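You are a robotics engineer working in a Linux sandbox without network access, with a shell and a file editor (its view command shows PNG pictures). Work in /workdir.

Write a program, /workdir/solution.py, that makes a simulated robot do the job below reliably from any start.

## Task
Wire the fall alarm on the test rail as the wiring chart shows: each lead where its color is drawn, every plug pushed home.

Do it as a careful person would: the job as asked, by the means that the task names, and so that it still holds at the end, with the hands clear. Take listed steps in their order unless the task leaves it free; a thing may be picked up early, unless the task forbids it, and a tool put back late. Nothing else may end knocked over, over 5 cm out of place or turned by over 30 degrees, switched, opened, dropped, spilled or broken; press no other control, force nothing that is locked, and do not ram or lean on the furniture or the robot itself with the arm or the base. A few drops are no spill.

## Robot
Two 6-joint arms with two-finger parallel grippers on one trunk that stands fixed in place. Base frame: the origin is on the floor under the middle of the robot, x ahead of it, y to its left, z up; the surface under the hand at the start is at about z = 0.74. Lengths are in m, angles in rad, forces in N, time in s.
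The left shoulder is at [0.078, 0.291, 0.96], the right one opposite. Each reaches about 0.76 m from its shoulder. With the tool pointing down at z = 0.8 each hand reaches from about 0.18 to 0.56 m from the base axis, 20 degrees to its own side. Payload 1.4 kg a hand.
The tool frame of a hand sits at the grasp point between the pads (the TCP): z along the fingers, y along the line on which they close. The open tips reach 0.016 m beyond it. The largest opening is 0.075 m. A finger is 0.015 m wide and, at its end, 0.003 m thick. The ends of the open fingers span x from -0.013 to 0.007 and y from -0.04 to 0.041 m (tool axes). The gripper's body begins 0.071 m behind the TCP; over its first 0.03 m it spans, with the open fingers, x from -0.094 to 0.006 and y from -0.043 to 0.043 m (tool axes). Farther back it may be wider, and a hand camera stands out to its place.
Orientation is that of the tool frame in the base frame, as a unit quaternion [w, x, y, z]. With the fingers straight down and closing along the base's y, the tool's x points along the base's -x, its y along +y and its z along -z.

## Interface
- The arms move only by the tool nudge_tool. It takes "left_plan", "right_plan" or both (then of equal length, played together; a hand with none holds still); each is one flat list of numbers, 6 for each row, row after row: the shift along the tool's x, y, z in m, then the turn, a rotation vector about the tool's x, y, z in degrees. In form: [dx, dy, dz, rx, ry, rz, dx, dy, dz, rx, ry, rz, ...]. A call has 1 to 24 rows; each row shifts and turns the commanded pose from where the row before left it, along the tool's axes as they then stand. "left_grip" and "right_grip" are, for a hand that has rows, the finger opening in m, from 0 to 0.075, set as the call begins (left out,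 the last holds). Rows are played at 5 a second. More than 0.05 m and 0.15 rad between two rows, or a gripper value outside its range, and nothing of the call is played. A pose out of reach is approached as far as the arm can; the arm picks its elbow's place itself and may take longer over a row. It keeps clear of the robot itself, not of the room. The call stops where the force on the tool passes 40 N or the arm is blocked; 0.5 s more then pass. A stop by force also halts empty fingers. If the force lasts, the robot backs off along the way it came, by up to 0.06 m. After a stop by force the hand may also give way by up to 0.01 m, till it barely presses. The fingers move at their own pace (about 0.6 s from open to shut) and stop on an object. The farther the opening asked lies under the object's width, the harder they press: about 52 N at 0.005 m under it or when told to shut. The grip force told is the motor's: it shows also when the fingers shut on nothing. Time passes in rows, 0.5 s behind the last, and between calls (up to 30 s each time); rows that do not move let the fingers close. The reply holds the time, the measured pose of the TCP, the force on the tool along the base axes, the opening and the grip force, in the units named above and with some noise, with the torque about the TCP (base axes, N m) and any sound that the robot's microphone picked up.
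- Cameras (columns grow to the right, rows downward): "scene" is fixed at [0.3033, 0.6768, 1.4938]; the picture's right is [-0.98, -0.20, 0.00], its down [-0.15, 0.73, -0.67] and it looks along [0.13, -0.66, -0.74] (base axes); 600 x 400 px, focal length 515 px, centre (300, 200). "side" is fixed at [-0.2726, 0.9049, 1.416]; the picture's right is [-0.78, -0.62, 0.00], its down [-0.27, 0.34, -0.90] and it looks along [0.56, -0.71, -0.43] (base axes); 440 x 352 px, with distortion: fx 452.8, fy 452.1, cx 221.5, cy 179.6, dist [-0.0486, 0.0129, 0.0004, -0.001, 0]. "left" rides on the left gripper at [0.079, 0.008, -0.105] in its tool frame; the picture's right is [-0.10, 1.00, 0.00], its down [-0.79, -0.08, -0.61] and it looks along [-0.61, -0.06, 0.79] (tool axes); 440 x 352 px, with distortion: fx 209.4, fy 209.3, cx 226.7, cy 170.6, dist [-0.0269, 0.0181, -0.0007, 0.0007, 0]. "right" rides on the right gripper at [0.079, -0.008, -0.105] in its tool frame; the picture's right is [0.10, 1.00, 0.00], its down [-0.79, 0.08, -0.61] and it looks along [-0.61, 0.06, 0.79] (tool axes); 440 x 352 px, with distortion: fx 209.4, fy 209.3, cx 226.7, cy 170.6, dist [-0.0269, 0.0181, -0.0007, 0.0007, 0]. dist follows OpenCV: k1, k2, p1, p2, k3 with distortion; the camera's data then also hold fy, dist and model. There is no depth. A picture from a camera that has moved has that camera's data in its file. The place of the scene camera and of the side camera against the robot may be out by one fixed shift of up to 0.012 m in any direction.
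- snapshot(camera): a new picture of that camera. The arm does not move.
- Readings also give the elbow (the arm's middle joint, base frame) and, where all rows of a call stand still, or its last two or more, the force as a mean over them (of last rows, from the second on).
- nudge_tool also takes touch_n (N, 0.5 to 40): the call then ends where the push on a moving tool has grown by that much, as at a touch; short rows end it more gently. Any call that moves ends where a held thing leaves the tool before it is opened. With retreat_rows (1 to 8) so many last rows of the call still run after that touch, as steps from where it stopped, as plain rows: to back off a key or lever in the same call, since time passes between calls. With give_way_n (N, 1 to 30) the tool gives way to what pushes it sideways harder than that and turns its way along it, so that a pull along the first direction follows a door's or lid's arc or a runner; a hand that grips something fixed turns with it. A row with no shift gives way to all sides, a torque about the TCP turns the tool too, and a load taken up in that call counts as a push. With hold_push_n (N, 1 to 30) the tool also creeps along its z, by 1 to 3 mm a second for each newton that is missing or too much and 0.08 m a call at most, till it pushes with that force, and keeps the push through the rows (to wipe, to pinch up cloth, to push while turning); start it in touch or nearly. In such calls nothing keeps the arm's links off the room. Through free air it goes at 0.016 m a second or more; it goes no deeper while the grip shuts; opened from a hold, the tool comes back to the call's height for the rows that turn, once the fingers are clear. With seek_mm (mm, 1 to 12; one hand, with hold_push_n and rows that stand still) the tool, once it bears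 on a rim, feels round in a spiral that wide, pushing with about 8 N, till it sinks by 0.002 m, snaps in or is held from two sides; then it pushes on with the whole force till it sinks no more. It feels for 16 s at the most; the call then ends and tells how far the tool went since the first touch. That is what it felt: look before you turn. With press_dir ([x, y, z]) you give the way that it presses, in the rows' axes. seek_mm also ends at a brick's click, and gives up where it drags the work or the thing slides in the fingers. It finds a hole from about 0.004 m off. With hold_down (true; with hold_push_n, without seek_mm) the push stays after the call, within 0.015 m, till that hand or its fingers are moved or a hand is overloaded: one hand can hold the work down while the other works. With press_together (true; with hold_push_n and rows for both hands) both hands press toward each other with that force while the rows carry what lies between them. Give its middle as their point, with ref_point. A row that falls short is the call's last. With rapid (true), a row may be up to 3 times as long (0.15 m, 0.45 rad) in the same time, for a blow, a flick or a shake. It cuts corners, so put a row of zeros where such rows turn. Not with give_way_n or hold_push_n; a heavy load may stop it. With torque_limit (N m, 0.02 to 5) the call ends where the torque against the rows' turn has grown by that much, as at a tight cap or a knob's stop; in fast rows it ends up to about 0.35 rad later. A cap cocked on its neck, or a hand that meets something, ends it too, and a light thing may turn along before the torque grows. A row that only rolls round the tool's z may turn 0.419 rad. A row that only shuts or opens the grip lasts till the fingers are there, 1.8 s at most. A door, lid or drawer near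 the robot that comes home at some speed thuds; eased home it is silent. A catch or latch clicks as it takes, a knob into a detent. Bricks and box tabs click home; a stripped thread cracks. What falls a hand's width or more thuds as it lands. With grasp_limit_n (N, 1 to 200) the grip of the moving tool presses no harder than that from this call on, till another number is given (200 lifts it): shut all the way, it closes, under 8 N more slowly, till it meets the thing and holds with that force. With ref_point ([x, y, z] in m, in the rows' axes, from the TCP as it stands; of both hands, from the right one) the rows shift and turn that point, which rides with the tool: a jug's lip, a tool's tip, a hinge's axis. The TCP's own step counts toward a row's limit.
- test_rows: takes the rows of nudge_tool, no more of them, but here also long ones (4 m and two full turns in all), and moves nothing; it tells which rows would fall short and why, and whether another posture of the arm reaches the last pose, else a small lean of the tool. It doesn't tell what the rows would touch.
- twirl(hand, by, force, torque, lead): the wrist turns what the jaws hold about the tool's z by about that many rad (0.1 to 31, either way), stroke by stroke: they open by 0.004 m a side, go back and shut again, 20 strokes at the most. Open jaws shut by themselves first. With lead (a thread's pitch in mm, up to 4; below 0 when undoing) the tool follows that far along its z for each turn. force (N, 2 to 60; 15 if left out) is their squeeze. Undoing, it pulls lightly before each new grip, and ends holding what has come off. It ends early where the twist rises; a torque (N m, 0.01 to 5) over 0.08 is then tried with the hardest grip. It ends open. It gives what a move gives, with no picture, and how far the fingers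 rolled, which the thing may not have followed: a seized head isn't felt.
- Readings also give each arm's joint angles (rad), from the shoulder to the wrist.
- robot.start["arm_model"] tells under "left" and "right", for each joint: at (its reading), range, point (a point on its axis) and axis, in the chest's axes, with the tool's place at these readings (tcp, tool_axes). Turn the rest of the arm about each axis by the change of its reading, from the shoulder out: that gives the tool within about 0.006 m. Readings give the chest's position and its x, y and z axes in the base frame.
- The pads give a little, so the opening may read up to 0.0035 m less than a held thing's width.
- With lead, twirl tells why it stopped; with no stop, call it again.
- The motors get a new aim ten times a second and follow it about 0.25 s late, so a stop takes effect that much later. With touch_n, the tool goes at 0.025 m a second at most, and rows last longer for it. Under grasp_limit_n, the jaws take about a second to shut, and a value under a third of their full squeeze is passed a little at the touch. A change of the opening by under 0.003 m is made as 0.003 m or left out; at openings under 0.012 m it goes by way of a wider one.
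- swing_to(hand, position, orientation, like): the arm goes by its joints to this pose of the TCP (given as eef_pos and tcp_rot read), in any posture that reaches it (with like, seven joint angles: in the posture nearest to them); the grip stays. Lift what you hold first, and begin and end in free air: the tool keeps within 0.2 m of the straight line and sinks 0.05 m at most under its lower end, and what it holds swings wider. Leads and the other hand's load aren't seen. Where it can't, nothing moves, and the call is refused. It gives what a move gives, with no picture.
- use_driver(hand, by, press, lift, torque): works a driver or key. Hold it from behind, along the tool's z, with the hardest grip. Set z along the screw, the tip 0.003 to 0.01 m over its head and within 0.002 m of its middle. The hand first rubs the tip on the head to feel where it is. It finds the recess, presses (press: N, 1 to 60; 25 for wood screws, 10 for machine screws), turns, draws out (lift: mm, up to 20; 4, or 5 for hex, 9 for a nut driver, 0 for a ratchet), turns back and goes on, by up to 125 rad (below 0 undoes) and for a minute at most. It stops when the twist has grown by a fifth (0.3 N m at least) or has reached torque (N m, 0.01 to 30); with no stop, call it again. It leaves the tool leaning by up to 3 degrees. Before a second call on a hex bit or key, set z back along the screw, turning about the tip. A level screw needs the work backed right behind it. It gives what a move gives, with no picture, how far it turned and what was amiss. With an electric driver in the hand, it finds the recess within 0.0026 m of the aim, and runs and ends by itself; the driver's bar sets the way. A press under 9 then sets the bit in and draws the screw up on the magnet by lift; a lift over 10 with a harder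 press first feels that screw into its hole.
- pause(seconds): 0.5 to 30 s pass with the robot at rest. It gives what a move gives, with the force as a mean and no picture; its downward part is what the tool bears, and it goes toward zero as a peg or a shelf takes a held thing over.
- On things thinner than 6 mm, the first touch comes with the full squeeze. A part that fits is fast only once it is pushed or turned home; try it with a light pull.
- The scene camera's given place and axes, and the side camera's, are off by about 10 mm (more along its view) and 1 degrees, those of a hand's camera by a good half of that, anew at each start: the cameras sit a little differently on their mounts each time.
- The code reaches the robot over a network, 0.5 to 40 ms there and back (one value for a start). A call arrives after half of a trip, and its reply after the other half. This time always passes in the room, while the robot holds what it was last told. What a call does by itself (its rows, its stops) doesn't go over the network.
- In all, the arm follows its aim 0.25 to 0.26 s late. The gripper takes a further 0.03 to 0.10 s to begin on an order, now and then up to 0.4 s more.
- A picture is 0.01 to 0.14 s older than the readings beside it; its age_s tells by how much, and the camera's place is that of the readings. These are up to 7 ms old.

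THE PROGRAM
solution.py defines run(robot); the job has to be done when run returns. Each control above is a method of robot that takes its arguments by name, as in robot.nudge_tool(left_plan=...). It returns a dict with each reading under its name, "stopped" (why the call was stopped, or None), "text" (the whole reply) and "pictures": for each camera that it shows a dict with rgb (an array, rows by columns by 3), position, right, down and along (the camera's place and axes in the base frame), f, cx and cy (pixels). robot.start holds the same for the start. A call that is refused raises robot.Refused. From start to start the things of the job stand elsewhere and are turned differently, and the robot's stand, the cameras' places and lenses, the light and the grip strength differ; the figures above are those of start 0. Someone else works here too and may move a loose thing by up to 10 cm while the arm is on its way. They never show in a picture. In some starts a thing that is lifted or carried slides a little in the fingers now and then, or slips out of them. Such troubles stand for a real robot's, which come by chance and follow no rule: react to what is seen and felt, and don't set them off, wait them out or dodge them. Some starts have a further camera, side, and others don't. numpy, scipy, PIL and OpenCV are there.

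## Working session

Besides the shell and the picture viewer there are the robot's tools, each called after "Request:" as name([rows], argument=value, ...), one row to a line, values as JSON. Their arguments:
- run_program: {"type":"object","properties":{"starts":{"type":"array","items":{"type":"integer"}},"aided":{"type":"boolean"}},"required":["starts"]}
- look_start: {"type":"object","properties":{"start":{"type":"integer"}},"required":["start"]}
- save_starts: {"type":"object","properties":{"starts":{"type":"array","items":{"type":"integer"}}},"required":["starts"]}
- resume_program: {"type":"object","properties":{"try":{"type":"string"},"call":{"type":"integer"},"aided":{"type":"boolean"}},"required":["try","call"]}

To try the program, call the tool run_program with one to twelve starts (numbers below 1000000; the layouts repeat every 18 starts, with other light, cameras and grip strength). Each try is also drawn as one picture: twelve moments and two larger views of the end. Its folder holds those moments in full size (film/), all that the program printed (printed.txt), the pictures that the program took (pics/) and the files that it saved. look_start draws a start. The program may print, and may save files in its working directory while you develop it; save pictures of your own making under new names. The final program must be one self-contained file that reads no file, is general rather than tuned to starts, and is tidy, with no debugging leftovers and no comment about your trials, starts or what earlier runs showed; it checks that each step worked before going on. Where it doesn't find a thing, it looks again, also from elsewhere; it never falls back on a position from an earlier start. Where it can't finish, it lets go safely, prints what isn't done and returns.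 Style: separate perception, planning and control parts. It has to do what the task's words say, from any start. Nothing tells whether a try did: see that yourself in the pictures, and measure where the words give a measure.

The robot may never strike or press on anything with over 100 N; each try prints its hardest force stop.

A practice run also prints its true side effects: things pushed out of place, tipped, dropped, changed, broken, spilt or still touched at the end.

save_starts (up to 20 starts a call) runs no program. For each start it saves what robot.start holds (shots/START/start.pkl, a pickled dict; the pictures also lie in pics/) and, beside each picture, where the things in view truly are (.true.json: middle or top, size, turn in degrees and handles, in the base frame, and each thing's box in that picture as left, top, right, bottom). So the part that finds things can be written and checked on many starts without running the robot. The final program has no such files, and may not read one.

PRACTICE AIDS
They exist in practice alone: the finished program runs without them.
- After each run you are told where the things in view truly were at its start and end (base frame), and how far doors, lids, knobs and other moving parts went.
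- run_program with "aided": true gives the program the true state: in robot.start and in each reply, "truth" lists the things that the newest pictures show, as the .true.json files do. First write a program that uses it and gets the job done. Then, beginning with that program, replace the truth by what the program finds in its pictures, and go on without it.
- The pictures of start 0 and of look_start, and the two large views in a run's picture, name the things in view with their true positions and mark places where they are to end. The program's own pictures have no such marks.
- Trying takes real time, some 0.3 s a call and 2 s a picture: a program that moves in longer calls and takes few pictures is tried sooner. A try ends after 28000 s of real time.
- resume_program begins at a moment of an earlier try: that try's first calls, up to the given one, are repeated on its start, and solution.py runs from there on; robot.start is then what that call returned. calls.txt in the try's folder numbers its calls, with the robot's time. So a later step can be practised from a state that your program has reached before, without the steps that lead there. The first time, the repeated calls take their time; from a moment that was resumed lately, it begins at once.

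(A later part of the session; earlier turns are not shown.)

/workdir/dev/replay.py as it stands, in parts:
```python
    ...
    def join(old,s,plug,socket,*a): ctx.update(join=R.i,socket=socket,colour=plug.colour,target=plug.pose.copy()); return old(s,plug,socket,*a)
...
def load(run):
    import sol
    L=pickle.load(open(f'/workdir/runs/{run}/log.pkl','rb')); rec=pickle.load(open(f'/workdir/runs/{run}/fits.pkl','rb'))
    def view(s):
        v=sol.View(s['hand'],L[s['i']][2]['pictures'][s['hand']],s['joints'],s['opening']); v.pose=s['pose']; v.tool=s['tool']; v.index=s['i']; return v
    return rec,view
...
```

View /workdir/start0/pics/000_scene.png

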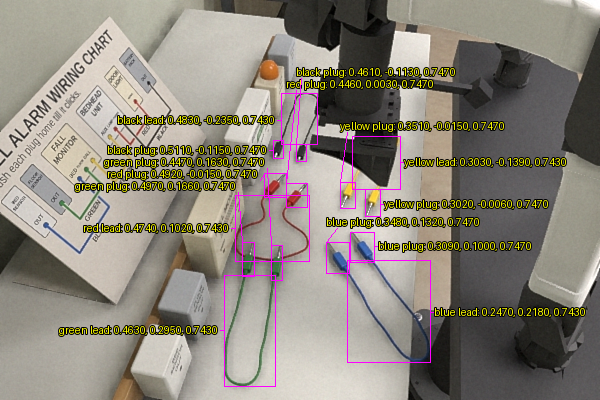

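```bash
cd /workdir; cat dev/summ.sh dev/track.py dev/replay.py /tmp/s1.py /tmp/full.py; cat dev/rec.py dev/devmain.py dev/build.sh
```

```text
#!/bin/bash
# summ.sh RUN: the main events of a run's log
grep -E "JOIN|PRESS|over|FAILURE|left [0-9] [N]|STOP|lay down|REV|heard t" /workdir/runs/$1/log.txt | cut -c1-125
"""track.py RUN [colours]: true plug moves (rail frame, mm; heading) between the JOINs"""
import sys,pickle,re,numpy as np
run=sys.argv[1]; L=pickle.load(open(f'/workdir/runs/{run}/log.pkl','rb')); txt=open(f'/workdir/runs/{run}/log.txt').read().split('\n')
rail=[np.array(re.findall(r'\[(.*?)\]',l)[-1].split(),float) for l in txt if ' survey ' in l][-1]
ev={}
for l in txt:
    m=re.match(r'(\d+) +(JOIN \w+ \d|PRESS \d|FAILURE .*|lay down.*|left \d.*)',l)
    if m: ev.setdefault(int(m.group(1)),[]).append(re.sub(r'\s+',' ',m.group(2)).replace('FAILURE the ','F:')[:38])
cols=sys.argv[2].split(',') if len(sys.argv)>2 else ['blue','green','yellow','red','black']
lo,hi=(int(sys.argv[3]),int(sys.argv[4])) if len(sys.argv)>3 else (0,9999)
state={c:[] for c in cols}; shown={c:[] for c in cols}; out=[]
for i,(_,_,r) in enumerate(L):
    for c in cols:
        now=[(np.array(t['centre'])*1e3-[rail[0],rail[1],747.5],(t.get('yaw',0)+90+180)%360-180,t.get('tilt')) for t in r.get('truth') or [] if t['name']==c+' plug']
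        if len(now)==2: state[c]=now
        elif len(now)==1 and state[c]:
            k=int(np.argmin([np.linalg.norm(now[0][0]-s[0]) for s in state[c]])); state[c]=list(state[c]); state[c][k]=now[0]
    if i in ev and lo<=i<=hi:
        ch=[]
        if any(e.startswith(('JOIN','PRESS')) for e in ev[i]):
          for c in cols:
            for s in state[c]:
                if all(np.linalg.norm(s[0]-o[0])>(8 if s[0][2]<25 else 2.5) for o in shown[c]): ch.append('%s(%.0f,%.0f,%.0f|%.0f)'%(c[:3],*s[0],s[1]))
            if any(x.startswith(c[:3]) for x in ch): shown[c]=state[c]
        out.append(f"{i} "+' '.join(ch)+' '+'; '.join(ev[i]))
print('\n'.join(out))
"""replay a logged run through its own solution.py; gives the fits made (kept in runs/X/fits.pkl)"""
import sys,pickle,types,numpy as np
sys.path.insert(0,'/workdir/dev')
def replay(run):
    L=pickle.load(open(f'/workdir/runs/{run}/log.pkl','rb'))
    src=open(f'/workdir/runs/{run}/solution.py').read().split('# ---- dev only')[0]
    m=types.ModuleType('old'); sys.modules['old']=m; exec(src,m.__dict__)
    class R:
        start=L[0][2]; Refused=RuntimeError; i=0
        def __getattr__(s,name):
            def f(**kw):
                R.i+=1; assert L[R.i][0]==name,(R.i,name); return L[R.i][2]
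            return f
    rec=[]
    def snap(v): return dict(hand=v.hand,i=v.index,joints=v.joints,opening=v.opening,pose=v.pose.copy(),tool=v.tool.copy(),marks=len(v.marks))
    pic=m.Arm.picture
    def picture(s): v=pic(s); v.index=R.i; return v
    m.Arm.picture=picture
    def hook(cls,name,f):
        old=getattr(cls,name)
        def g(s,*a,**k): return f(old,s,*a,**k)
        setattr(cls,name,g)
    ctx={}
    def join(old,s,plug,socket,*a): ctx.update(join=R.i,socket=socket,colour=plug.colour,target=plug.pose.copy()); return old(s,plug,socket,*a)
    hook(m.Job,'join',join)
    def look(old,s,*a,**k):
        v=old(s,*a,**k); held=s.held
        rec.append(dict(kind='look',view=snap(v),held=None if held is None else held.pose.copy(),rail=s.calibration.rail(),seated=dict(s.bench.seated),lying=[(p.colour,p.pose.copy()) for p in s.bench.lying],**ctx)); return v
    hook(m.Worker,'look',look)
    if hasattr(m,'fit_edges'):
        fe=m.fit_edges
        def fit_edges(views,plug,*a,**k):
            p=fe(views,plug,*a,**k); rec[-1].setdefault('fits',[]).append((plug.pose.copy(),p.pose.copy(),p.misfit,[snap(v) for v in (views if isinstance(views,list) else [views])])); return p
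        m.fit_edges=fit_edges
    if hasattr(m,'fit_resting'):
        fr=m.fit_resting
        def fit_resting(views,plug):
            p=fr(views,plug); rec[-1]['rest']=(plug.pose.copy(),p.pose.copy(),p.misfit,[snap(v) for v in views]); return p
        m.fit_resting=fit_resting
    try: m.run(R())
    except (IndexError,AssertionError) as e: print('replay ended',R.i,repr(e))
    pickle.dump(rec,open(f'/workdir/runs/{run}/fits.pkl','wb'))
def load(run):
    import sol
    L=pickle.load(open(f'/workdir/runs/{run}/log.pkl','rb')); rec=pickle.load(open(f'/workdir/runs/{run}/fits.pkl','rb'))
    def view(s):
        v=sol.View(s['hand'],L[s['i']][2]['pictures'][s['hand']],s['joints'],s['opening']); v.pose=s['pose']; v.tool=s['tool']; v.index=s['i']; return v
    return rec,view
def crop(v,frames,centre=None,size=(110,100),z=3,text='',colour=None):
    import sol,cv2
    c=v.project(frames[0][:3,3]) if centre is None else centre
    o=np.round(c-np.array(size)/2).astype(int); M=np.array([[z,0,-o[0]*z+(z-1)/2],[0,z,-o[1]*z+(z-1)/2]],float)
    im=cv2.warpAffine(np.clip(v.rgb,0,255).astype(np.uint8),M,(size[0]*z,size[1]*z),flags=cv2.INTER_CUBIC)
    for F,col in zip(frames,((255,0,255),(0,255,255),(255,255,255))):
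        for part in sol.plug_parts()[:1]+([sol.pin_part(colour)] if colour else []):
            px=v.project(sol.place(F,part))@M[:,:2].T+M[:,2]
            cv2.polylines(im,[cv2.convexHull(np.round(px*8).astype(np.int32))],True,col,1,cv2.LINE_AA,3)
    im=np.ascontiguousarray(im[::-1,::-1]); cv2.putText(im,text,(2,12),0,0.45,(255,255,255),1); return im
def sheet(ims,cols=4,out='/workdir/v/m.png'):
    import cv2
    ims=ims+[np.zeros_like(ims[0])]*(-len(ims)%cols)
    cv2.imwrite(out,np.vstack([np.hstack(ims[i:i+cols]) for i in range(0,len(ims),cols)])[...,::-1])
if __name__=='__main__':
    for r in sys.argv[1:]: replay(r)
import sys; sys.path.insert(0,'/workdir/dev')
from replay import *
run=sys.argv[1]; want=[int(a) for a in sys.argv[2].split(',')]; size=eval(sys.argv[3]) if len(sys.argv)>3 else (130,110); z=int(sys.argv[4]) if len(sys.argv)>4 else 3
rec,view=load(run)
ims=[]
for r in rec:
    i=r['view']['i']
    if i in want:
        v=view(r['view'])
        if r.get('fits'): F=[r['fits'][-1][1]]
        else: F=[r['target']]
        ims.append(crop(v,F,size=size,z=z,text=str(i),colour=r['colour']))
sheet(ims,cols=int(sys.argv[5]) if len(sys.argv)>5 else 4)
import sys,pickle,cv2,numpy as np
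ims=[]
for spec in sys.argv[2:]:
    run,calls=spec.split(':'); L=pickle.load(open(f'/workdir/runs/{run}/log.pkl','rb'))
    for c in map(int,calls.split(',')):
        while not L[c][2].get('pictures'): c-=1
        im=np.ascontiguousarray(list(L[c][2]['pictures'].values())[0]['rgb'][::-1,::-1]).astype(np.uint8)
        cv2.putText(im,f'{run[-2:]} {c}',(4,345),0,0.5,(255,0,255),1); ims.append(im)
n=int(sys.argv[1]); ims+=[np.zeros_like(ims[0])]*(-len(ims)%n)
cv2.imwrite('/workdir/v/m.png',np.vstack([np.hstack(ims[i:i+n]) for i in range(0,len(ims),n)])[...,::-1])
"""dev only: wraps the robot and logs every call (pictures stay in pics/ too)."""
import pickle, time, numpy as np
class Rec:
    def __init__(s,robot):
        s._r=robot; s.start=robot.start; s.Refused=robot.Refused; s.log=[('start',{},robot.start)]
    def __getattr__(s,name):
        f=getattr(s._r,name)
        def g(**kw):
            r=f(**kw); s.log.append((name,kw,r)); return r
        return g
    def save(s): pickle.dump(s.log,open('log.pkl','wb'))


# ---- dev only ----
import sys as _sys, traceback as _tb, pickle as _pk
_sys.path.insert(0,'/workdir/dev')
_run=run
def run(robot):
    from rec import Rec
    np.set_printoptions(suppress=True,linewidth=220,precision=1)
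    f=open('log.txt','w'); robot=Rec(robot)
    def _log(*a): print('%d'%(len(robot.log)-1),*a,file=f,flush=True)
    globals()['log']=_log
    try: _run(robot)
    except Exception: _tb.print_exc()
    robot.save()
#!/bin/bash
# build.sh [dev|final]: dev -> solution.py with logging; final -> solution.py without
cd /workdir; cat src/p*.py > dev/sol.py
if [ "$1" = dev ]; then cat dev/sol.py dev/devmain.py > solution.py; fi
if [ "$1" = final ]; then grep -v '#DBG$' dev/sol.py | sed 's/except Failure as failure:  #KEEP/except Failure:/' > solution.py; fi
python3 -m pyflakes dev/sol.py 2>/dev/null; python3 -m py_compile dev/sol.py
```

```bash
cd /workdir; ls shots; ls shots/0 shots/0/pics; python3 - <<'E'
import json,glob,numpy as np
for s in range(18):
    T={}
    for f in glob.glob(f'shots/{s}/pics/*.true.json'):
        d=json.load(open(f))
        th=d['things'] if isinstance(d,dict) and 'things' in d else d
        for t in th:
            key=(t['name'],tuple(np.round(t.get('centre',t.get('middle',[0,0,0])),3)))
            T[key]=t
    if s==0: print(list(T.values())[0]); print(sorted(set(k[0] for k in T)))
    out=[]
    for c in ['green','red','black','blue','yellow']:
        ps=[t for k,t in T.items() if k[0]==c+' plug']
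        ld=[t for k,t in T.items() if k[0]==c+' lead']
        out.append(c[:3]+' '+' '.join('(%d,%d|%d)'%(t['centre'][0]*1e3,t['centre'][1]*1e3,(t.get('yaw',0)+270)%360-180) for t in ps))
    print(s,' '.join(out))
E
```

```text
0
1
10
11
12
13
14
15
16
17
2
3
4
5
6
7
8
9
shots/0:
pics
start.pkl

shots/0/pics:
000_left.json
000_left.png
000_left.true.json
000_right.json
000_right.png
000_right.true.json
000_scene.json
000_scene.png
000_scene.true.json
000_side.json
000_side.png
000_side.true.json
{'name': 'blue lead', 'centre': [0.247, 0.218, 0.743], 'corners': [[0.184, 0.276, 0.741], [0.288, 0.126, 0.747], [0.327, 0.157, 0.747], [0.207, 0.294, 0.742]], 'top_z': 0.748, 'box': [216, -13, 332, 87]}
['black lead', 'black plug', 'blue lead', 'blue plug', 'green lead', 'green plug', 'red lead', 'red plug', 'yellow lead', 'yellow plug']
0 gre (497,166|-86) (447,163|-86) red (492,-15|-111) (446,3|-111) bla (461,-113|89) (511,-115|89) blu (348,132|-51) (309,100|-51) yel (302,-6|80) (351,-15|80)
1 gre (505,123|-93) (456,125|-93) red (509,-141|-94) (459,-138|-94) bla (444,-220|93) (494,-218|93) blu (409,-7|-88) (359,-8|-88) yel (356,-92|53) (396,-122|53)
2 gre (465,226|-114) (420,246|-114) red (438,-54|-101) (389,-45|-101) bla (342,-207|95) (392,-203|95) blu (309,114|-102) (260,124|-102) yel (256,-65|97) (305,-59|97)
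3 gre (503,122|-97) (453,128|-97) red (484,-147|-93) (434,-144|-93) bla (388,-253|94) (438,-249|94) blu (348,82|-87) (298,80|-87) yel (342,-91|69) (389,-109|69)
4 gre (494,223|-70) (447,205|-70) red (509,-82|-96) (459,-77|-96) bla (455,-171|50) (497,-208|54) blu (468,50|-102) (419,60|-102) yel (357,-101|99) (406,-94|100)
5 gre (439,284|-96) (390,289|-96) red (459,81|-87) (409,78|-87) bla (389,-183|98) (438,-175|98) blu (370,118|-94) (320,121|-94) yel (267,18|75) (316,5|75)
6 gre (450,137|-77) (401,126|-77) red (445,-195|-90) (395,-195|-90) bla (422,-314|109) (470,-298|109) blu (338,7|-120) (295,32|-120) yel (305,-174|60) (348,-199|60)
7 gre (437,131|-96) (387,136|-96) red (449,-199|-79) (400,-208|-79) bla (399,-321|104) (447,-308|104) blu (338,58|-68) (291,40|-68) yel (289,-110|92) (339,-108|92)
8 gre (499,169|-94) (458,171|-90) red (508,-95|-90) (458,-95|-90) bla (457,-195|65) (503,-216|65) blu (388,122|-117) (344,146|-118) yel (343,-25|96) (393,-20|96)
9 gre (499,151|-79) (450,141|-79) red (483,-33|-62) (439,-56|-62) bla (438,-261|84) (487,-266|84) blu (350,39|-65) (305,18|-65) yel (302,-81|91) (352,-80|91)
10 gre (452,258|-89) (402,257|-89) red (441,-63|-121) (399,-37|-121) bla (411,-190|106) (459,-177|106) blu (327,97|-97) (277,103|-97) yel (245,5|94) (294,9|94)
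11 gre (506,198|-105) (458,212|-105) red (491,-113|-98) (442,-105|-98) bla (340,-239|92) (391,-237|94) blu (421,-15|-102) (372,-5|-102) yel (350,-116|100) (399,-107|100)
12 gre (450,315|-112) (403,334|-112) red (440,-7|-91) (390,-6|-91) bla (412,-111|119) (455,-87|119) blu (302,190|-76) (253,178|-76) yel (366,113|80) (415,104|80)
13 gre (494,204|-114) (479,240|-111) red (507,-41|-83) (457,-47|-83) bla (450,-218|100) (499,-209|100) blu (390,136|-126) (349,165|-126) yel (329,-78|102) (378,-68|102)
14 gre (453,235|-91) (403,236|-91) red (458,-43|-83) (408,-49|-83) bla (406,-172|82) (456,-179|82) blu (325,140|-96) (275,145|-96) yel (300,16|84) (349,11|84)
15 gre (501,172|-83) (451,166|-83) red (470,-23|-123) (428,4|-123) bla (341,-147|98) (390,-140|98) blu (356,131|-126) (316,161|-126) yel (315,-53|100) (364,-44|100)
16 gre (458,142|-101) (409,151|-101) red (425,-52|-110) (378,-35|-110) bla (283,-232|92) (333,-230|92) blu (316,87|-112) (270,106|-112) yel (269,-105|114) (314,-84|114)
17 gre (453,135|-97) (404,142|-98) red (458,-124|-90) (408,-125|-90) bla (345,-256|71) (392,-273|71) blu (334,79|-123) (292,107|-123) yel (307,-38|97) (357,-32|97)
```

```bash
cd /workdir; python3 - <<'E'
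import cv2,numpy as np
a=cv2.imread('shots/0/pics/000_side.png'); b=cv2.imread('shots/5/pics/000_scene.png')
a=cv2.resize(a,None,fx=1.6,fy=1.6,interpolation=cv2.INTER_CUBIC); b=cv2.resize(b,None,fx=563/400,fy=563/400,interpolation=cv2.INTER_CUBIC)
cv2.imwrite('v/m.png',np.hstack([a[:563],b[:563]]))
E
ls runs/019_start28 runs/019_start28/film; ls runs/019_start*/fits.pkl
```

```text
runs/019_start28:
calls.txt
film
film.png
fits.pkl
log.pkl
log.txt
pics
printed.txt
solution.py

runs/019_start28/film:
00_0s.png
01_42s.png
02_91s.png
03_136s.png
04_194s.png
05_275s.png
06_345s.png
07_476s.png
08_656s.png
09_814s.png
10_959s.png
11_1067s.png
runs/019_start28/fits.pkl
runs/019_start29/fits.pkl
runs/019_start30/fits.pkl
runs/019_start34/fits.pkl
runs/019_start35/fits.pkl
```

View /workdir/v/m.png

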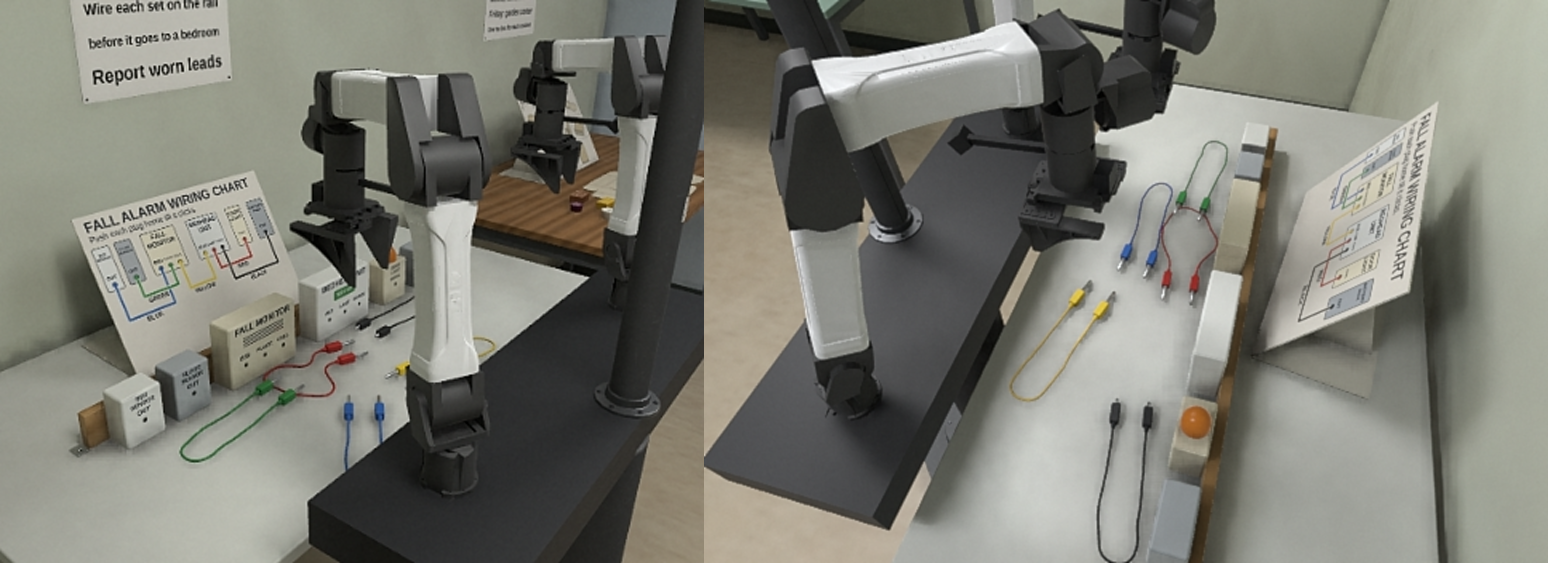

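```bash
cd /workdir; python3 - <<'E'
import json,numpy as np
def ray(js,px,z):
    c=json.load(open(js)); 
    d=np.array(c['right'])*(px[0]-c['cx'])/c['f']+np.array(c['down'])*(px[1]-c['cy'])/c['f']+np.array(c['along'])
    p=np.array(c['position']); return np.round(p+d*(z-p[2])/d[2],3)
s=563/400
for z in (0.87,0.893):
  print('side corner',ray('shots/0/pics/000_side.json',(309/1.6,498/1.6),z), 'base',ray('shots/0/pics/000_side.json',(447/1.6,487/1.6),z))
  print('scene5 corner',ray('shots/5/pics/000_scene.json',((893-704)/s,496/s),z),ray('shots/5/pics/000_scene.json',((960-704)/s,360/s),z),'base',ray('shots/5/pics/000_scene.json',((849-704)/s,400/s),z))
print('table edge',ray('shots/5/pics/000_scene.json',((897-704)/s,560/s),.74),ray('shots/5/pics/000_scene.json',((1000-704)/s,320/s),.74))
print('start0 table edge',ray('shots/0/pics/000_scene.json',(430,35),.74),ray('shots/0/pics/000_scene.json',(411,380),.74),'plate',ray('shots/0/pics/000_scene.json',(458,41),.893),ray('shots/0/pics/000_scene.json',(447,390),.893))
E
dev/summ.sh 019_start28 | tail -50; python3 dev/track.py 019_start28 yellow
```

```text
side corner [0.148 0.453 0.87 ] base [0.04  0.344 0.87 ]
scene5 corner [ 0.175 -0.415  0.87 ] [ 0.171 -0.223  0.87 ] base [ 0.055 -0.319  0.87 ]
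side corner [0.131 0.472 0.893] base [0.026 0.368 0.893]
scene5 corner [ 0.186 -0.419  0.893] [ 0.182 -0.234  0.893] base [ 0.069 -0.326  0.893]
table edge [ 0.162 -0.465  0.74 ] [ 0.142 -0.073  0.74 ]
start0 table edge [ 0.204 -0.673  0.74 ] [0.203 0.331 0.74 ] plate [ 0.164 -0.386  0.893] [0.181 0.405 0.893]
210 FAILURE the fingers are held up
210 JOIN black 9 [-127.4 -206.1  -32. ] 50 t=380
212 FAILURE the plug is no longer where it was
212 JOIN red 8 [-65.7  15.8 -32. ] -79 t=385
215   over [-66.   18.2 -32. ] -86 misfit 0.19 ('left', 20, 0, 0, 0.0)
226 FAILURE the fingers are held up
226 JOIN blue 2 [-156.9   32.3  -32. ] -97 t=410
228   over [-156.6   33.   -32. ] -96 misfit 0.03 ('left', 40, 0, 0, 0.0)
238    tail cover 0.99 of 116
256 JOIN black 9 [-33.1 -88.  -32. ] 40 t=468
259   over [-34.2 -87.4 -32. ] 34 misfit 0.03 ('right', 40, -6, 0, 0.0)
269 FAILURE the fingers are held up
269 JOIN blue 0 [-206.1   39.4  -32. ] -97 t=489
272   over [-199.9   71.7  -32. ] -86 misfit 0.03 ('left', 40, 0, 0, 0.0)
282    tail cover 0.98 of 115
304 JOIN red 8 [-65.6  12.5 -32. ] -84 t=556
306   over [-65.9  12.4 -32. ] -73 misfit 0.19 ('left', 0, 6, 0, 0.034)
317   lay down at [-140.   60.  -32.] 59.99999999999999
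325 JOIN red 8 [-137.5   62.7  -32. ] 53 t=592
329   over [-137.5   62.6  -32. ] 53 misfit 0.02 ('right', 40, 0, 0, 0.0)
339    tail cover 1.00 of 105
359 JOIN yellow 4 [-188.2  -81.5  -32. ] 93 t=656
361   over [-189.3  -80.1  -32. ] 94 misfit 0.03 ('right', 40, 0, 0, 0.0)
370    tail cover 1.00 of 98
405 JOIN red 6 [ -96.1 -161.2  -32. ] 48 t=738
407   over [ -98.7 -158.4  -32. ] 58 misfit 0.03 ('right', 40, 0, 0, 0.0)
418    tail cover 0.98 of 107
437 JOIN yellow 5 [-239.6  -80.9  -32. ] 94 t=794
439 FAILURE the plug is no longer where it was
443 JOIN black 9 [ -21.6 -140.2  -32. ] -116 t=804
445   over [ -32.6 -141.6  -32. ] -106 misfit 0.12 ('right', 40, 0, 180, 0.024)
447 FAILURE the plug does not lie as it seemed to
447 JOIN black 9 [ -25.2 -124.8  -32. ] 100 t=814
450   over [ -16.6 -130.2  -32. ] -113 misfit 0.16 ('right', 20, -28, 180, 0.0)
463 FAILURE the fingers are held up
467 JOIN black 9 [ -59.8 -139.7  -32. ] 137 t=857
469   over [ -60.6 -145.9  -32. ] 122 misfit 0.17 ('right', 0, 0, 0, 0.0)
472 FAILURE the plug does not lie as it seemed to
472 JOIN black 9 [ -69.6 -137.1  -32. ] -179 t=866
475   over [ -69.6 -137.   -32. ] -179 misfit 0.11 ('right', 20, 0, 180, 0.024)
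477 FAILURE the plug does not lie as it seemed to
477 JOIN black 9 [ -58.3 -136.   -32. ] 147 t=877
479   over [ -58.3 -136.   -32. ] 147 misfit 0.18 ('left', 20, 6, 180, 0.0)
491   lay down at [-140. -150.  -32.] 75.0
502 JOIN black 9 [-103.1 -159.6  -32. ] 92 t=923
505   over [-106.  -154.9  -32. ] 81 misfit 0.12 ('right', 40, 0, 0, 0.0)
517 FAILURE the fingers have missed the plug
517 JOIN black 9 [-106.7 -127.3  -32. ] 88 t=949
519   over [-106.7 -127.3  -32. ] 88 misfit 0.12 ('right', 40, 0, 0, 0.0)
530    tail cover 1.00 of 72
26 yel(-239,-68,-0|94) yel(-190,-64,-0|94) JOIN green 1
70  left 1 snapped
73  JOIN black 9
87  lay down at [-140. -210. -32.] 0.0
95  JOIN red 8
107  lay down at [-85. -0. -32.] -105.00000
114  JOIN red 6
119  F:plug is no longer where it was; JOIN green 3
146  left 3 snapped
149  JOIN red 6
155  F:plug does not lie as it seemed to; JOIN black 7
183  left 7 snapped
186  JOIN black 9
198  F:fingers are held up; JOIN black 9
210  F:fingers are held up; JOIN black 9
212  F:plug is no longer where it was; JOIN red 8
226  F:fingers are held up; JOIN blue 2
253  left 2 snapped
256  JOIN black 9
269  F:fingers are held up; JOIN blue 0
299  left 0 snapped
304  JOIN red 8
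317  lay down at [-140. 60. -32.] 59.999999
325  JOIN red 8
356  left 8 snapped
359  JOIN yellow 4
402  left 4 snapped
405 yel(-286,-62,-0|165) yel(-4,66,32|0) JOIN red 6
434  left 6 snapped
437  JOIN yellow 5
439  F:plug is no longer where it was
443  JOIN black 9
447  F:plug does not lie as it seemed to; JOIN black 9
463  F:fingers are held up
467  JOIN black 9
472  F:plug does not lie as it seemed to; JOIN black 9
477  F:plug does not lie as it seemed to; JOIN black 9
491  lay down at [-140. -150. -32.] 75.0
502  JOIN black 9
517  F:fingers have missed the plug; JOIN black 9
547  left 9 snapped
```

```bash
cd /workdir; for s in 28 29 30 31 32 33 34 35; do echo "== $s"; python3 dev/track.py 019_start$s | sed -E 's/ +/ /g; s/left ([0-9]) snapped/L\1/; s/lay down at \[ ?([-0-9]+)\. ([-0-9]+)\. -32\.\] ([-0-9]+)[.0-9]*/LAY(\1,\2|\3)/; s/JOIN /J /; s/F:plug is no longer where it was/F:gone/; s/F:plug does not lie as it seemed to/F:seem/; s/F:fingers are held up/F:up/; s/F:plug is out of reach/F:reach/; s/F:fingers do not close flat on the plug/F:flat/; s/F:fingers have missed the plug/F:miss/; s/,-?0\|/|/g' | awk '{ $1=""; printf "%s;", $0 } END {print ""}' | sed -E 's/(; F:(reach|seem|gone); J black [79]){3,}/; PHANTOMS/g' | cut -c1-1750; done
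```

```text
== 28
 blu(-157,24|-97) blu(-207,30|-97) gre(-32,185|-89) gre(-82,184|-89) yel(-239,-68|94) yel(-190,-64|94) red(-43,-136|-121) red(-85,-110|-121) bla(-73,-263|106) bla(-25,-250|106) J green 1; L1; gre(-4,272,32|0) gre(-86,210|-73) J black 9; LAY(-140,-210|0); bla(-91,-258|24) bla(-126,-203|50) J red 8; LAY(-85|-105); red(-89,-6|-113) red(-62,3|-87) J red 6; F:gone; J green 3; L3; gre(-4,112,32|0) J red 6; F:seem; J black 7; L7; bla(-14,-154,32|0) bla(-34,-84,2|32) J black 9; F:up; J black 9; F:up; J black 9; F:gone; J red 8; F:up; J blue 2; L2; blu(-4,158,32|0) blu(-198,62|-86) J black 9; F:up; J blue 0; L0; blu(-4,367,32|0) J red 8; LAY(-140,60|59); red(-139,-119|-74) red(-130,73|54) J red 8; L8; red(-88,-150|46) red(-4,-278,32|0) bla(-40,-94,2|47) J yellow 4; L4; yel(-286,-62|165) yel(-4,66,32|0) J red 6; L6; red(-4,-108,32|0) bla(-34,-135,12|17) J yellow 5; F:gone; J black 9; bla(-29,-128,10|28) F:seem; J black 9; F:up; red(-11,-108,32|0) bla(-69,-137,12|35) J black 9; F:seem; J black 9; F:seem; J black 9; LAY(-140,-150|75); bla(-109,-151,10|4) J black 9; bla(-107,-140,8|10) F:miss; J black 9; L9;
== 29
 blu(-114,6|-102) blu(-163,16|-102) gre(-29,219|-105) gre(-77,233|-105) yel(-185,-95|100) yel(-136,-86|100) red(-44,-92|-98) red(-93,-84|-98) bla(-195,-218|92) bla(-144,-216|94) J green 3; LAY(-110,330|0); gre(-96,281,4|-27) J red 8; LAY(-170,120|0); red(-186,76,4|-37) red(-116,-73|82) J green 3; F:seem; J green 1; L1; gre(-5,266,32|0) J blue 2; lay down at [-170. 180. -31.9] 0.0; blu(-38,142|-21) blu(-152,40|-52) red(-196,56|65) red(-138,213,2|-100) F:plug has moved in the fingers; J blue 2; L2; blu(-5,152,32|0) blu(-145,44|-42) J red 6; F:gone; J yellow 5; L5; yel(-5,-68,32|0) J green 3; L3; gre(-5,106,32|0) J red 6; L6; blu(-141,35|-55) red(-263,-17,4|-69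) red(-5,-114,32|-180) J black 7; L7; yel(-197,-85|128) bla(-15,-160,32|0) J blue 0; L0; blu(-5,361,32|0) red(-158,236,2|-134) J yellow 4; L4; yel(-5,60,32|0) J black 9; L9; bla(-15,-409,34|0) J red 8; F:up; J red 8; lay down at [-140. 150. -31.8] 29.9999; red(-149,181,2|-145) J red 8; left 8 NOT SNAPPED; red(-10,-283,32|4) PRESS 8; L8;
== 30
 blu(-183,65|-76) blu(-232,53|-76) gre(-35,190|-112) gre(-82,209|-112) yel(-119,-12|80) yel(-70,-21|80) red(-45,-132|-91) red(-95,-131|-91) bla(-73,-236|119) bla(-30,-212|119) J green 3; LAY(-140,270|0); gre(-122,254,4|-11) gre(-84,217|-71) J black 9; lay down at [ -85. -330. -31.9] 105.00; bla(-57,-346|84) bla(-85,-328|107) J red 6; L6; red(-5,-110,32|0) red(-104,-136|-77) J yellow 4; lay down at [ -85. -210. -31.9] 0.0; yel(-127,-42|40) yel(-92,-162|-16) red(-27,-277|-42) J red 8; L8; yel(-83,-155|6) red(-5,-280,32|0) J green 1; L1; gre(-61,172|-38) gre(-5,270,32|0) J black 9; F:seem; J yellow 5; L5; yel(-103,1|34) yel(-5,-64,32|0) J green 3; F:gone; J green 3; L3; gre(-5,110,32|0) J yellow 4; L4; yel(-5,64,32|0) J blue 2; L2; blu(-5,156,32|0) J blue 0; L0; blu(-5,365,32|0) J black 7; PHANTOMS; L9; bla(-15,-405,32|0) bla(-68,-303,4|89) J black 7; L7;
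== 31
 blu(-145,113|-126) blu(-186,142|-126) gre(-41,181|-114) gre(-56,217|-111) yel(-206,-101|102) yel(-157,-91|102) red(-28,-64|-83) red(-77,-70|-83) bla(-85,-241|100) bla(-36,-232|100) J green 3; lay down at [-170. 270. -31.9] 0.0; gre(-144,221,2|-45) J green 1; L1; gre(-148,213,4|-58) gre(-5,272,32|0) J black 7; lay down at [-110. -330. -31.9] 14.999; bla(-111,-294,2|53) J red 6; L6; red(-5,-108,32|0) red(-65,-78|1) J black 7; L7; bla(-16,-154,34|0) bla(-113,-283,2|127) J red 8; L8; yel(-185,-99|113) red(-5,-278,32|0) J black 9; F:seem; J blue 2; F:up; J black 9; F:reach; J black 9; F:reach; J green 3; L3; gre(-5,112,32|0) J blue 2; lay down at [-170. 240. -31.9] 0.0; blu(-156,235|-5) J black 9; F:gone; J blue 2; L2; blu(-135,96|-121) blu(-5,158,32|0) J yellow 5; L5; yel(-232,14|93) yel(-5,-62,32|0) J black 9; F:seem; J blue 0; lay down at [-140. 90. -31.9] -14.9999; blu(-120,52|-64) J black 9; F:seem; J blue 0; L0; blu(-5,367,32|0) PRESS 0; left 0 NOT SNAPPED; PRESS 0; left 0 NOT SNAPPED; PRESS 0; left 0 NOT SNAPPED; J black 9; PHANTOMS; lay down at [-110. -300. -31.9] 0.0; bla(-128,-248,2|54) J black 9; L9; bla(-15,-403,32|0) PRESS 9; left 9 NOT SNAPPED; PRESS 9; left 9 NOT SNAPPED; PRESS 9; left 9 NOT SNAPPED; J yellow 4; L4;
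== 32
 blu(-161,114|-96) blu(-211,119|-96) gre(-33,209|-91) gre(-83,210|-91) yel(-186,-10|84) yel(-137,-15|84) red(-28,-69|-83) red(-78,-75|-83) bla(-80,-198|82) bla(-30,-205|82) J green 3; F:up; J black 9; L9; bla(-95,-275|34) bla(-17,-406,34|0) J red 8; LAY(-85,-150|-29); red(-84,-157|159) red(-68,-94|80) J green 3; L3; gre(-14,204|-11) gre(-6,109,32|0) J red 8; L8; yel(-187,-175|60) yel(-146,-155|82) red(-49,-219|-157) red(-6,-281,32|-108) J red 6; F:gone; J red 6; L6; yel(-156,-159,8|87) yel(-132,-157|72) red(-6,-111,32|-180) J black 7; L7; yel(-144,-158|68) yel(-102,-175|63) bla(-16,-157,32|0) J green 1; F:seem; J green 1; L1; gre(-6,269,32|0) J yellow 5; L5; yel(-6,-65,32|0) yel(-74,-181|-21) J yellow 4; F:up; J blue 2; L2; blu(-6,155,32|0) J yellow 4; lay down at [-140. -150. -31.9] 0.0; yel(-98,-183|-25) J yellow 4; lay down at [-110. -240. -31.9] -45.0; yel(-85,-249|-44) J yellow 4; lay down at [-110. -30. -31.9] -14.999; yel(-43,-187|-21) F:left arm is blocked; J yellow 4; F:gone; J yellow 4; L4; yel(-6,63,32|0) J blue 0; L0;
== 33
 blu(-179,104|-126) blu(-219,134|-126) gre(-34,145|-83) gre(-84,139|-83) yel(-220,-80|100) yel(-171,-71|100) red(-65,-50|-123) red(-107,-23|-123) bla(-194,-174|98) bla(-145,-167|98) J green 1; L1; gre(-5,268,32|0) gre(-88,162|-84) J red 6; lay down at [-170. 30. -31.9] 0.0; red(-159,14,2|-71) red(-114,-5|-102) J green 3; F:up; J red 6; L6; red(-183,-27|-115) red(-5,-112,32|0) J red 8; F:gone; J black 7; L7; yel(-156,-69|101) bla(-15,-158,32|0) J green 3; lay down at [-85. 180. -31.9] -75.0; J green 3; lay down at [-85. 180. -31.9] -75.0; J green 3; lay down at [-85. 180. -31.9] -75.0; J green 3; lay down at [-85. 180. -31.9] -75.0; gre(-81,169|-73) J green 3; lay down at [-85. 180. -31.9] -75.0; J green 3; lay down at [-85. 180. -31.9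] -75.0; J green 3; lay down at [-85. 180. -31.9] -75.0; J green 3; lay down at [-85. 180. -31.9] -75.0; J green 3; lay down at [-85. 180. -31.9] -75.0; J green 3; lay down at [-85. 180. -31.9] -75.0; J green 3; lay down at [-85. 180. -31.9] -75.0; J green 3; lay down at [-85. 180. -31.9] -75.0; J green 3; lay down at [-85. 180. -31.9] -75.0; J green 3; lay down at [-85. 180. -31.9] -75.0; J green 3; lay down at [-85. 180. -31.9] -75.0; J green 3; lay down at [-85. 180. -31.9] -75.0; J green 3; lay down at [-85. 180. -31.9] -75.0; J green 3; lay down at [-85. 180. -31.9] -75.0; J green 3; lay down at [-85. 180. -31.9] -75.0; J green 3; lay down at [-85. 180. -31.9] -75.0; J green 3; lay down at [-85. 180. -31.9] -75.0; J green 3; lay down at [-85. 180. -31.9] -75.0; J green 3; lay down at [-85. 180. -31.9] -75.0; J green 3; lay down at [-85. 180. -31.9] -75.0; J green 3; lay down at [-85. 180. -31.9] -75.0; J green 3; lay down at [-85. 180. -31.9] -75.0; J green 3; lay down at [-85. 180. -31
== 34
 blu(-170,113|-112) blu(-216,132|-112) gre(-28,168|-101) gre(-77,177|-101) yel(-217,-79|114) yel(-172,-58|114) red(-61,-26|-110) red(-108,-9|-110) bla(-203,-206|92) bla(-153,-204|92) J green 3; LAY(-85,90|-59); gre(-87,94|-63) gre(-47,178|-55) J green 1; L1; gre(-98,111|-55) gre(-6,271,32|0) J red 6; LAY(-85,210|59); red(-61,210|65) J red 6; red(-50,218,2|84) F:up; J red 6; lay down at [-110. -0. -31.9] -14.9999; gre(-96,100|-63) red(-56,213|92) red(-91,-13|-48) J green 3; L3; gre(-6,111,32|0) J black 7; F:reach; J black 7; F:reach; J red 6; L6; blu(-165,91|-105) red(-97,181|92) red(-6,-109,32|0) J red 8; F:gone; J red 8; lay down at [-85. 30. -31.9] 0.0; blu(-149,79|-106) red(-59,44,8|32) F:right arm is blocked; J red 8; F:up; J red 8; lay down at [-110. -0. -31.9] 0.0; red(-81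,25,2|-8) J black 7; L7; bla(-16,-155,32|1) J blue 2; L2; blu(-6,157,32|0) red(-70,29,2|88) J yellow 5; L5; yel(-6,-63,32|0) J red 8; lay down at [-110. -0. -31.9] 0.0; red(-45,-37|-76) J black 9; F:gone; J red 8; left 8 NOT SNAPPED; red(-9,-278,32|169) PRESS 8; L8; red(-6,-279,32|-169) J black 9; L9; bla(-16,-404,32|0) J yellow 4; lay down at [-110. 60. -31.9] 0.0; yel(-97,59|51) F:plug does not find its socket; J blue 0; L0; blu(-6,366,32|0) yel(-88,49|43) J yellow 4; lay down at [-85. 60. -31.9] 0.0; yel(-82,66|45) F:plug does not find its socket; J yellow 4; left 4 NOT SNAPPED; yel(-23,64,34|2) PRESS 4; left 4 NOT SNAPPED; PRESS 4; left 4 NOT SNAPPED; PRESS 4; left 4 NOT SNAPPED;
== 35
 blu(-150,107|-123) blu(-192,135|-123) gre(-31,163|-97) gre(-80,170|-98) yel(-177,-10|97) yel(-127,-4|97) red(-26,-96|-90) red(-76,-97|-90) bla(-139,-228|71) bla(-92,-245|71) J green 3; lay down at [-110. 330. -32.2] 0.0; gre(-120,258,2|-54) J red 8; lay down at [-85. 60. -32.2] -14.99999; red(-44,-8|-33) red(-74,-49|-81) J red 6; L6; red(-4,-107,32|0) red(-32,-52|74) J red 8; L8; yel(-146,-28|117) red(-4,-277,32|-77) J green 3; L3; gre(-270,199|-135) gre(-4,113,32|0) J black 7; L7; bla(-125,-248|6) bla(-14,-153,32|0) J green 1; F:gone; J black 9; L9; bla(-15,-402,34|0) J blue 2; L2; blu(-4,159,32|0) gre(-201,159,2|-97) J yellow 5; L5; yel(-4,-61,32|0) J yellow 4; L4; yel(-4,67,32|0) J blue 0; L0; blu(-4,368,32|0) gre(-185,279,2|-146) J green 1; F:gone; J green 1; F:seem; J green 1; lay down at [-110. 210. -32.1] -90.0; gre(-116,210,4|-98) J green 1; L1;
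```

```bash
cd /workdir; cat /tmp/e3.py dev/mkexp.sh dev/resume.py; cat runs/018_start27/printed.txt | head -50; ls runs/019_start*/fits.pkl
```

```text
def run(robot):
    job=restore(globals(),robot,'017_start27',24); w=job.workers['right']; a=w.arm; rail=lambda: job.calibration.rail()
    for y,tilt,z in ((-0.087,34,.012),(-0.087,38,.012),(-0.087,41,.012),(-0.087,44,.012),(-0.087,50,.012),(-0.30,34,.012),(-0.30,41,.012)):
        P=lambda x: rail()@hand_pose([x,y,z],tilt=tilt)
        w.travel(P(-0.07),0.014); w.look(); w.move(P(-0.05),pace=0.01); w.look()
        out=[]
        for x in (-0.034,-0.030,-0.026,-0.022,-0.018,-0.014,-0.010,-0.006):
            q=a.joints_for(P(x)); a.side=np.sign(a.joints_for(P(x+0.01))-q); a.play([a.commanded,q+a.SLACK*a.side],pace=0.002,still=3)
            T=inverse(rail())@a.tool(); out.append("%.1f/%.1f/%.1f/%.0f"%(T[0,3]*1e3,T[2,3]*1e3,np.degrees(np.arcsin(T[0,2])),a.force[0]))
        v=a.picture(); n=job.calibration.locate(v); T=inverse(rail())@a.tool()
        print(y,tilt,*out,'| seen',len(v.marks),"%.1f/%.1f/%.1f"%(T[0,3]*1e3,T[2,3]*1e3,np.degrees(np.arcsin(T[0,2]))))
        a.relax(); w.move(P(-0.07),pace=0.01)
#!/bin/bash
# mkexp.sh FILE: solution.py = sol + FILE (which redefines run) + dev logging
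cd /workdir; cat src/p*.py > dev/sol.py; (cat dev/sol.py; echo; echo "import sys; sys.path.insert(0,'/workdir/dev'); from resume import restore"; cat $1; cat dev/devmain.py) > solution.py; python3 -m py_compile solution.py
"""dev only: python3 dev/resume.py RUN CALL..: caches the program's state after these calls; restore() rebuilds a Job from it"""
import sys,pickle,types,copy,numpy as np
def plain(p): return None if p is None else dict(vars(p))
def capture(run,calls):
    L=pickle.load(open(f'/workdir/runs/{run}/log.pkl','rb'))
    src=open(f'/workdir/runs/{run}/solution.py').read().split('# ---- dev only')[0]
    m=types.ModuleType('old'); sys.modules['old']=m; exec(src,m.__dict__); jobs=[]
    init=m.Job.__init__
    def hook(s,r): init(s,r); jobs.append(s)
    m.Job.__init__=hook
    class Stop(BaseException): pass
    class R:
        start=L[0][2]; Refused=RuntimeError; i=0; done=False
        def __getattr__(s,name):
            def f(**kw):
                if R.done: raise Stop
                if R.i in calls:
                    j=jobs[0]; c=j.calibration
                    st=dict(start=L[0][2],cal={k:getattr(c,k) for k in ('state','covariance','mount','read_mount','last_joints')},
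                        lying=[plain(p) for p in j.bench.lying],seated=j.bench.seated,wiring=j.wiring,parked=j.parked,
                        arms={h:dict(held=plain(w.held),side=w.arm.side,commanded=w.arm.commanded) for h,w in j.workers.items()})
                    pickle.dump(st,open(f'/workdir/runs/{run}/state{R.i}.pkl','wb'))
                    if R.i==max(calls): R.done=True; raise Stop
                R.i+=1; assert L[R.i][0]==name,(R.i,name); return L[R.i][2]
            return f
    try: m.run(R())
    except Stop: pass
def restore(g,robot,run,call):
    st=pickle.load(open(f'/workdir/runs/{run}/state{call}.pkl','rb')); now=robot.start; robot.start=st['start']
    job=g['Job'](robot); robot.start=now; vars(job.calibration).update(st['cal'])
    def plug(d): return d and g['Plug'](**{k:v for k,v in d.items() if k in g['Plug'].__dataclass_fields__})
    job.bench.lying=[plug(d) for d in st['lying']]; job.bench.seated=st['seated']; job.wiring=st['wiring']; job.parked=st['parked']
    for h,w in job.workers.items():
        a=st['arms'][h]; w.held=plug(a['held']); w.arm.read(now); w.arm.side=a['side']; w.arm.commanded=a['commanded']
    return job
if __name__=='__main__': capture(sys.argv[1],[int(a) for a in sys.argv[2:]])
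-0.087 34 -36.9/14.6/33.9/-3 -33.2/14.5/33.8/-3 -29.8/14.1/33.7/-3 -28.0/14.3/33.5/-4 -28.9/14.4/32.6/-6 -29.6/14.6/31.7/-8 -30.4/14.9/30.8/-11 -31.4/15.1/29.9/-13 | seen 3 -32.3/15.7/29.9
-0.087 38 -34.8/18.3/38.5/-2 -30.6/18.9/38.6/-2 -26.9/19.4/38.5/-3 -21.9/19.6/38.6/-3 -20.8/19.4/38.2/-4 -21.5/19.4/37.3/-7 -22.4/19.3/36.3/-10 -22.9/19.4/35.5/-11 | seen 4 -24.0/19.9/35.6
-0.087 41 -34.1/18.8/41.8/-2 -30.8/18.8/41.8/-2 -26.6/18.8/41.8/-2 -21.6/19.1/41.9/-2 -17.7/18.9/41.8/-3 -17.4/19.1/41.1/-5 -18.2/19.0/40.3/-8 -18.9/19.0/39.4/-11 | seen 4 -19.8/19.3/39.4
-0.087 44 -34.2/19.4/44.5/-2 -30.2/19.4/44.5/-2 -26.5/20.1/44.4/-2 -22.5/20.0/44.5/-2 -18.0/20.2/44.5/-2 -16.6/20.1/44.2/-3 -16.4/20.0/43.5/-5 -16.0/20.2/42.6/-7 | seen 4 -16.7/20.1/42.7
-0.087 50 -34.8/18.1/50.5/-2 -29.5/19.1/50.9/-2 -25.4/19.2/50.9/-2 -21.4/19.6/50.9/-2 -17.5/19.2/50.9/-2 -17.0/19.4/50.3/-4 -16.8/19.6/49.5/-8 -16.4/19.6/48.9/-11 | seen 4 -17.4/19.7/48.9
-0.3 34 -36.7/12.1/33.7/-2 -33.3/12.1/33.7/-2 -29.5/11.7/33.6/-3 -24.8/12.6/33.8/-2 -21.1/11.8/33.8/-2 -21.4/11.9/33.0/-4 -21.8/12.1/32.1/-7 -22.2/12.5/31.1/-8 | seen 4 -22.8/12.6/31.1
-0.3 41 -33.3/16.2/41.5/-2 -29.4/16.0/41.6/-2 -25.3/16.2/41.6/-2 -22.0/16.6/41.6/-2 -17.3/17.0/41.7/-2 -16.1/16.9/41.1/-3 -15.6/15.8/40.3/-5 -16.2/13.0/39.2/-7 | seen 4 -17.2/12.6/39.3
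runs/019_start28/fits.pkl
runs/019_start29/fits.pkl
runs/019_start30/fits.pkl
runs/019_start31/fits.pkl
runs/019_start32/fits.pkl
runs/019_start34/fits.pkl
runs/019_start35/fits.pkl
```

```bash
cd /workdir; sed -n '/^186 JOIN/,/^210 FAIL/p' runs/019_start28/log.txt | cut -c1-150; sed -n '/^256 JOIN/,/^269 FAIL/p' runs/019_start28/log.txt | cut -c1-150
```

```text
186 JOIN black 9 [-33.2 -86.1 -32. ] 31 t=348
188    look right 14 [-0.9 -0.8 -0.8  0.3 -0.1  0.1]
188   over [-34.  -87.2 -32. ] 34 misfit 0.03 ('right', 40, 0, 0, 0.0)
190    look right 4 [-0.2  1.7 -0.1 -0.1  0.3 -0.4]
190    free [ 1.5  1.3 -0.1  2.4 -1.3 -1.9] misfit 0.06 flat 0.06
190    seen [ 1.5  1.3 -0.2  0.   0.  -1.9] misfit 0.06
190    lying [ 1.7 -0.   0.6  0.8  2.6 -1.4] misfit 0.12
192    look right 0 [ 0.1 -0.3  0.1 -0.  -0.   0.1]
192    lying [ 1.2 -1.4 -0.1  0.8  3.6 -0.9] misfit 0.13
194    look right 0 [ 0.1 -0.1  0.  -0.  -0.   0. ]
194    lying [-0.6  0.5 -2.   0.4  1.7  0.6] misfit 0.07
194    hand off [-0.8  0.7 21.6]
198    look right 0 [ 0.1 -0.1  0.  -0.  -0.   0. ]
198 FAILURE the fingers are held up
198 JOIN black 9 [-33.7 -88.7 -32. ] 21 t=363
200    look right 11 [ 0.1 -0.6 -0.3 -0.  -0.2  0.2]
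200   over [-34.1 -87.3 -32. ] 34 misfit 0.03 ('right', 40, 0, 0, 0.0)
202    look right 4 [-0.3  1.5  0.2 -0.   0.2 -0.3]
202    free [ 0.3  1.2  0.4  4.  -2.2 -1.7] misfit 0.06 flat 0.07
202    seen [ 0.4  1.2  0.4  0.   0.  -1.8] misfit 0.07
202    lying [ 1.8  0.1  0.7  1.2  3.1 -1.3] misfit 0.17
204    look right 4 [ 0.   0.4 -0.5 -0.1 -0.1 -0. ]
204    lying [ 1.5 -0.   0.2  1.2  3.2 -1. ] misfit 0.09
206    look right 3 [-1.  -0.6 -0.9  0.  -0.3  0.3]
206    lying [-0.4  0.6 -1.2  0.2  2.1  0.6] misfit 0.06
206    hand off [ 2.3  0.4 24. ]
210    look right 0 [ 0.5 -0.3  0.5  0.1  0.1 -0. ]
210 FAILURE the fingers are held up
256 JOIN black 9 [-33.1 -88.  -32. ] 40 t=468
259    look right 12 [-0.  -0.9 -0.5 -0.1 -0.2  0.2]
259   over [-34.2 -87.4 -32. ] 34 misfit 0.03 ('right', 40, -6, 0, 0.0)
261    look right 5 [-0.1 -1.8 -0.   0.2  0.  -0. ]
261    free [-5.2  0.2  4.8  1.9  2.1 -1.3] misfit 0.08 flat 0.08
261    seen [-4.6  0.2  4.1  0.   0.  -1.4] misfit 0.08
261    lying [ 2.3  0.9 -0.3  1.5  2.9 -2. ] misfit 0.13
263    look right 0 [-0.1  0.6 -0.  -0.1 -0.  -0. ]
263    lying [ 1.9  1.  -1.1  0.6  4.8 -1.4] misfit 0.06
265    look right 0 [-0.   0.4 -0.  -0.  -0.  -0. ]
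265    lying [ 0.7 -2.  -0.9  0.   2.  -0.3] misfit 0.12
265    hand off [-0.   4.8  3.2]
269    look right 0 [-0.   0.3 -0.  -0.  -0.  -0. ]
269 FAILURE the fingers are held up
```

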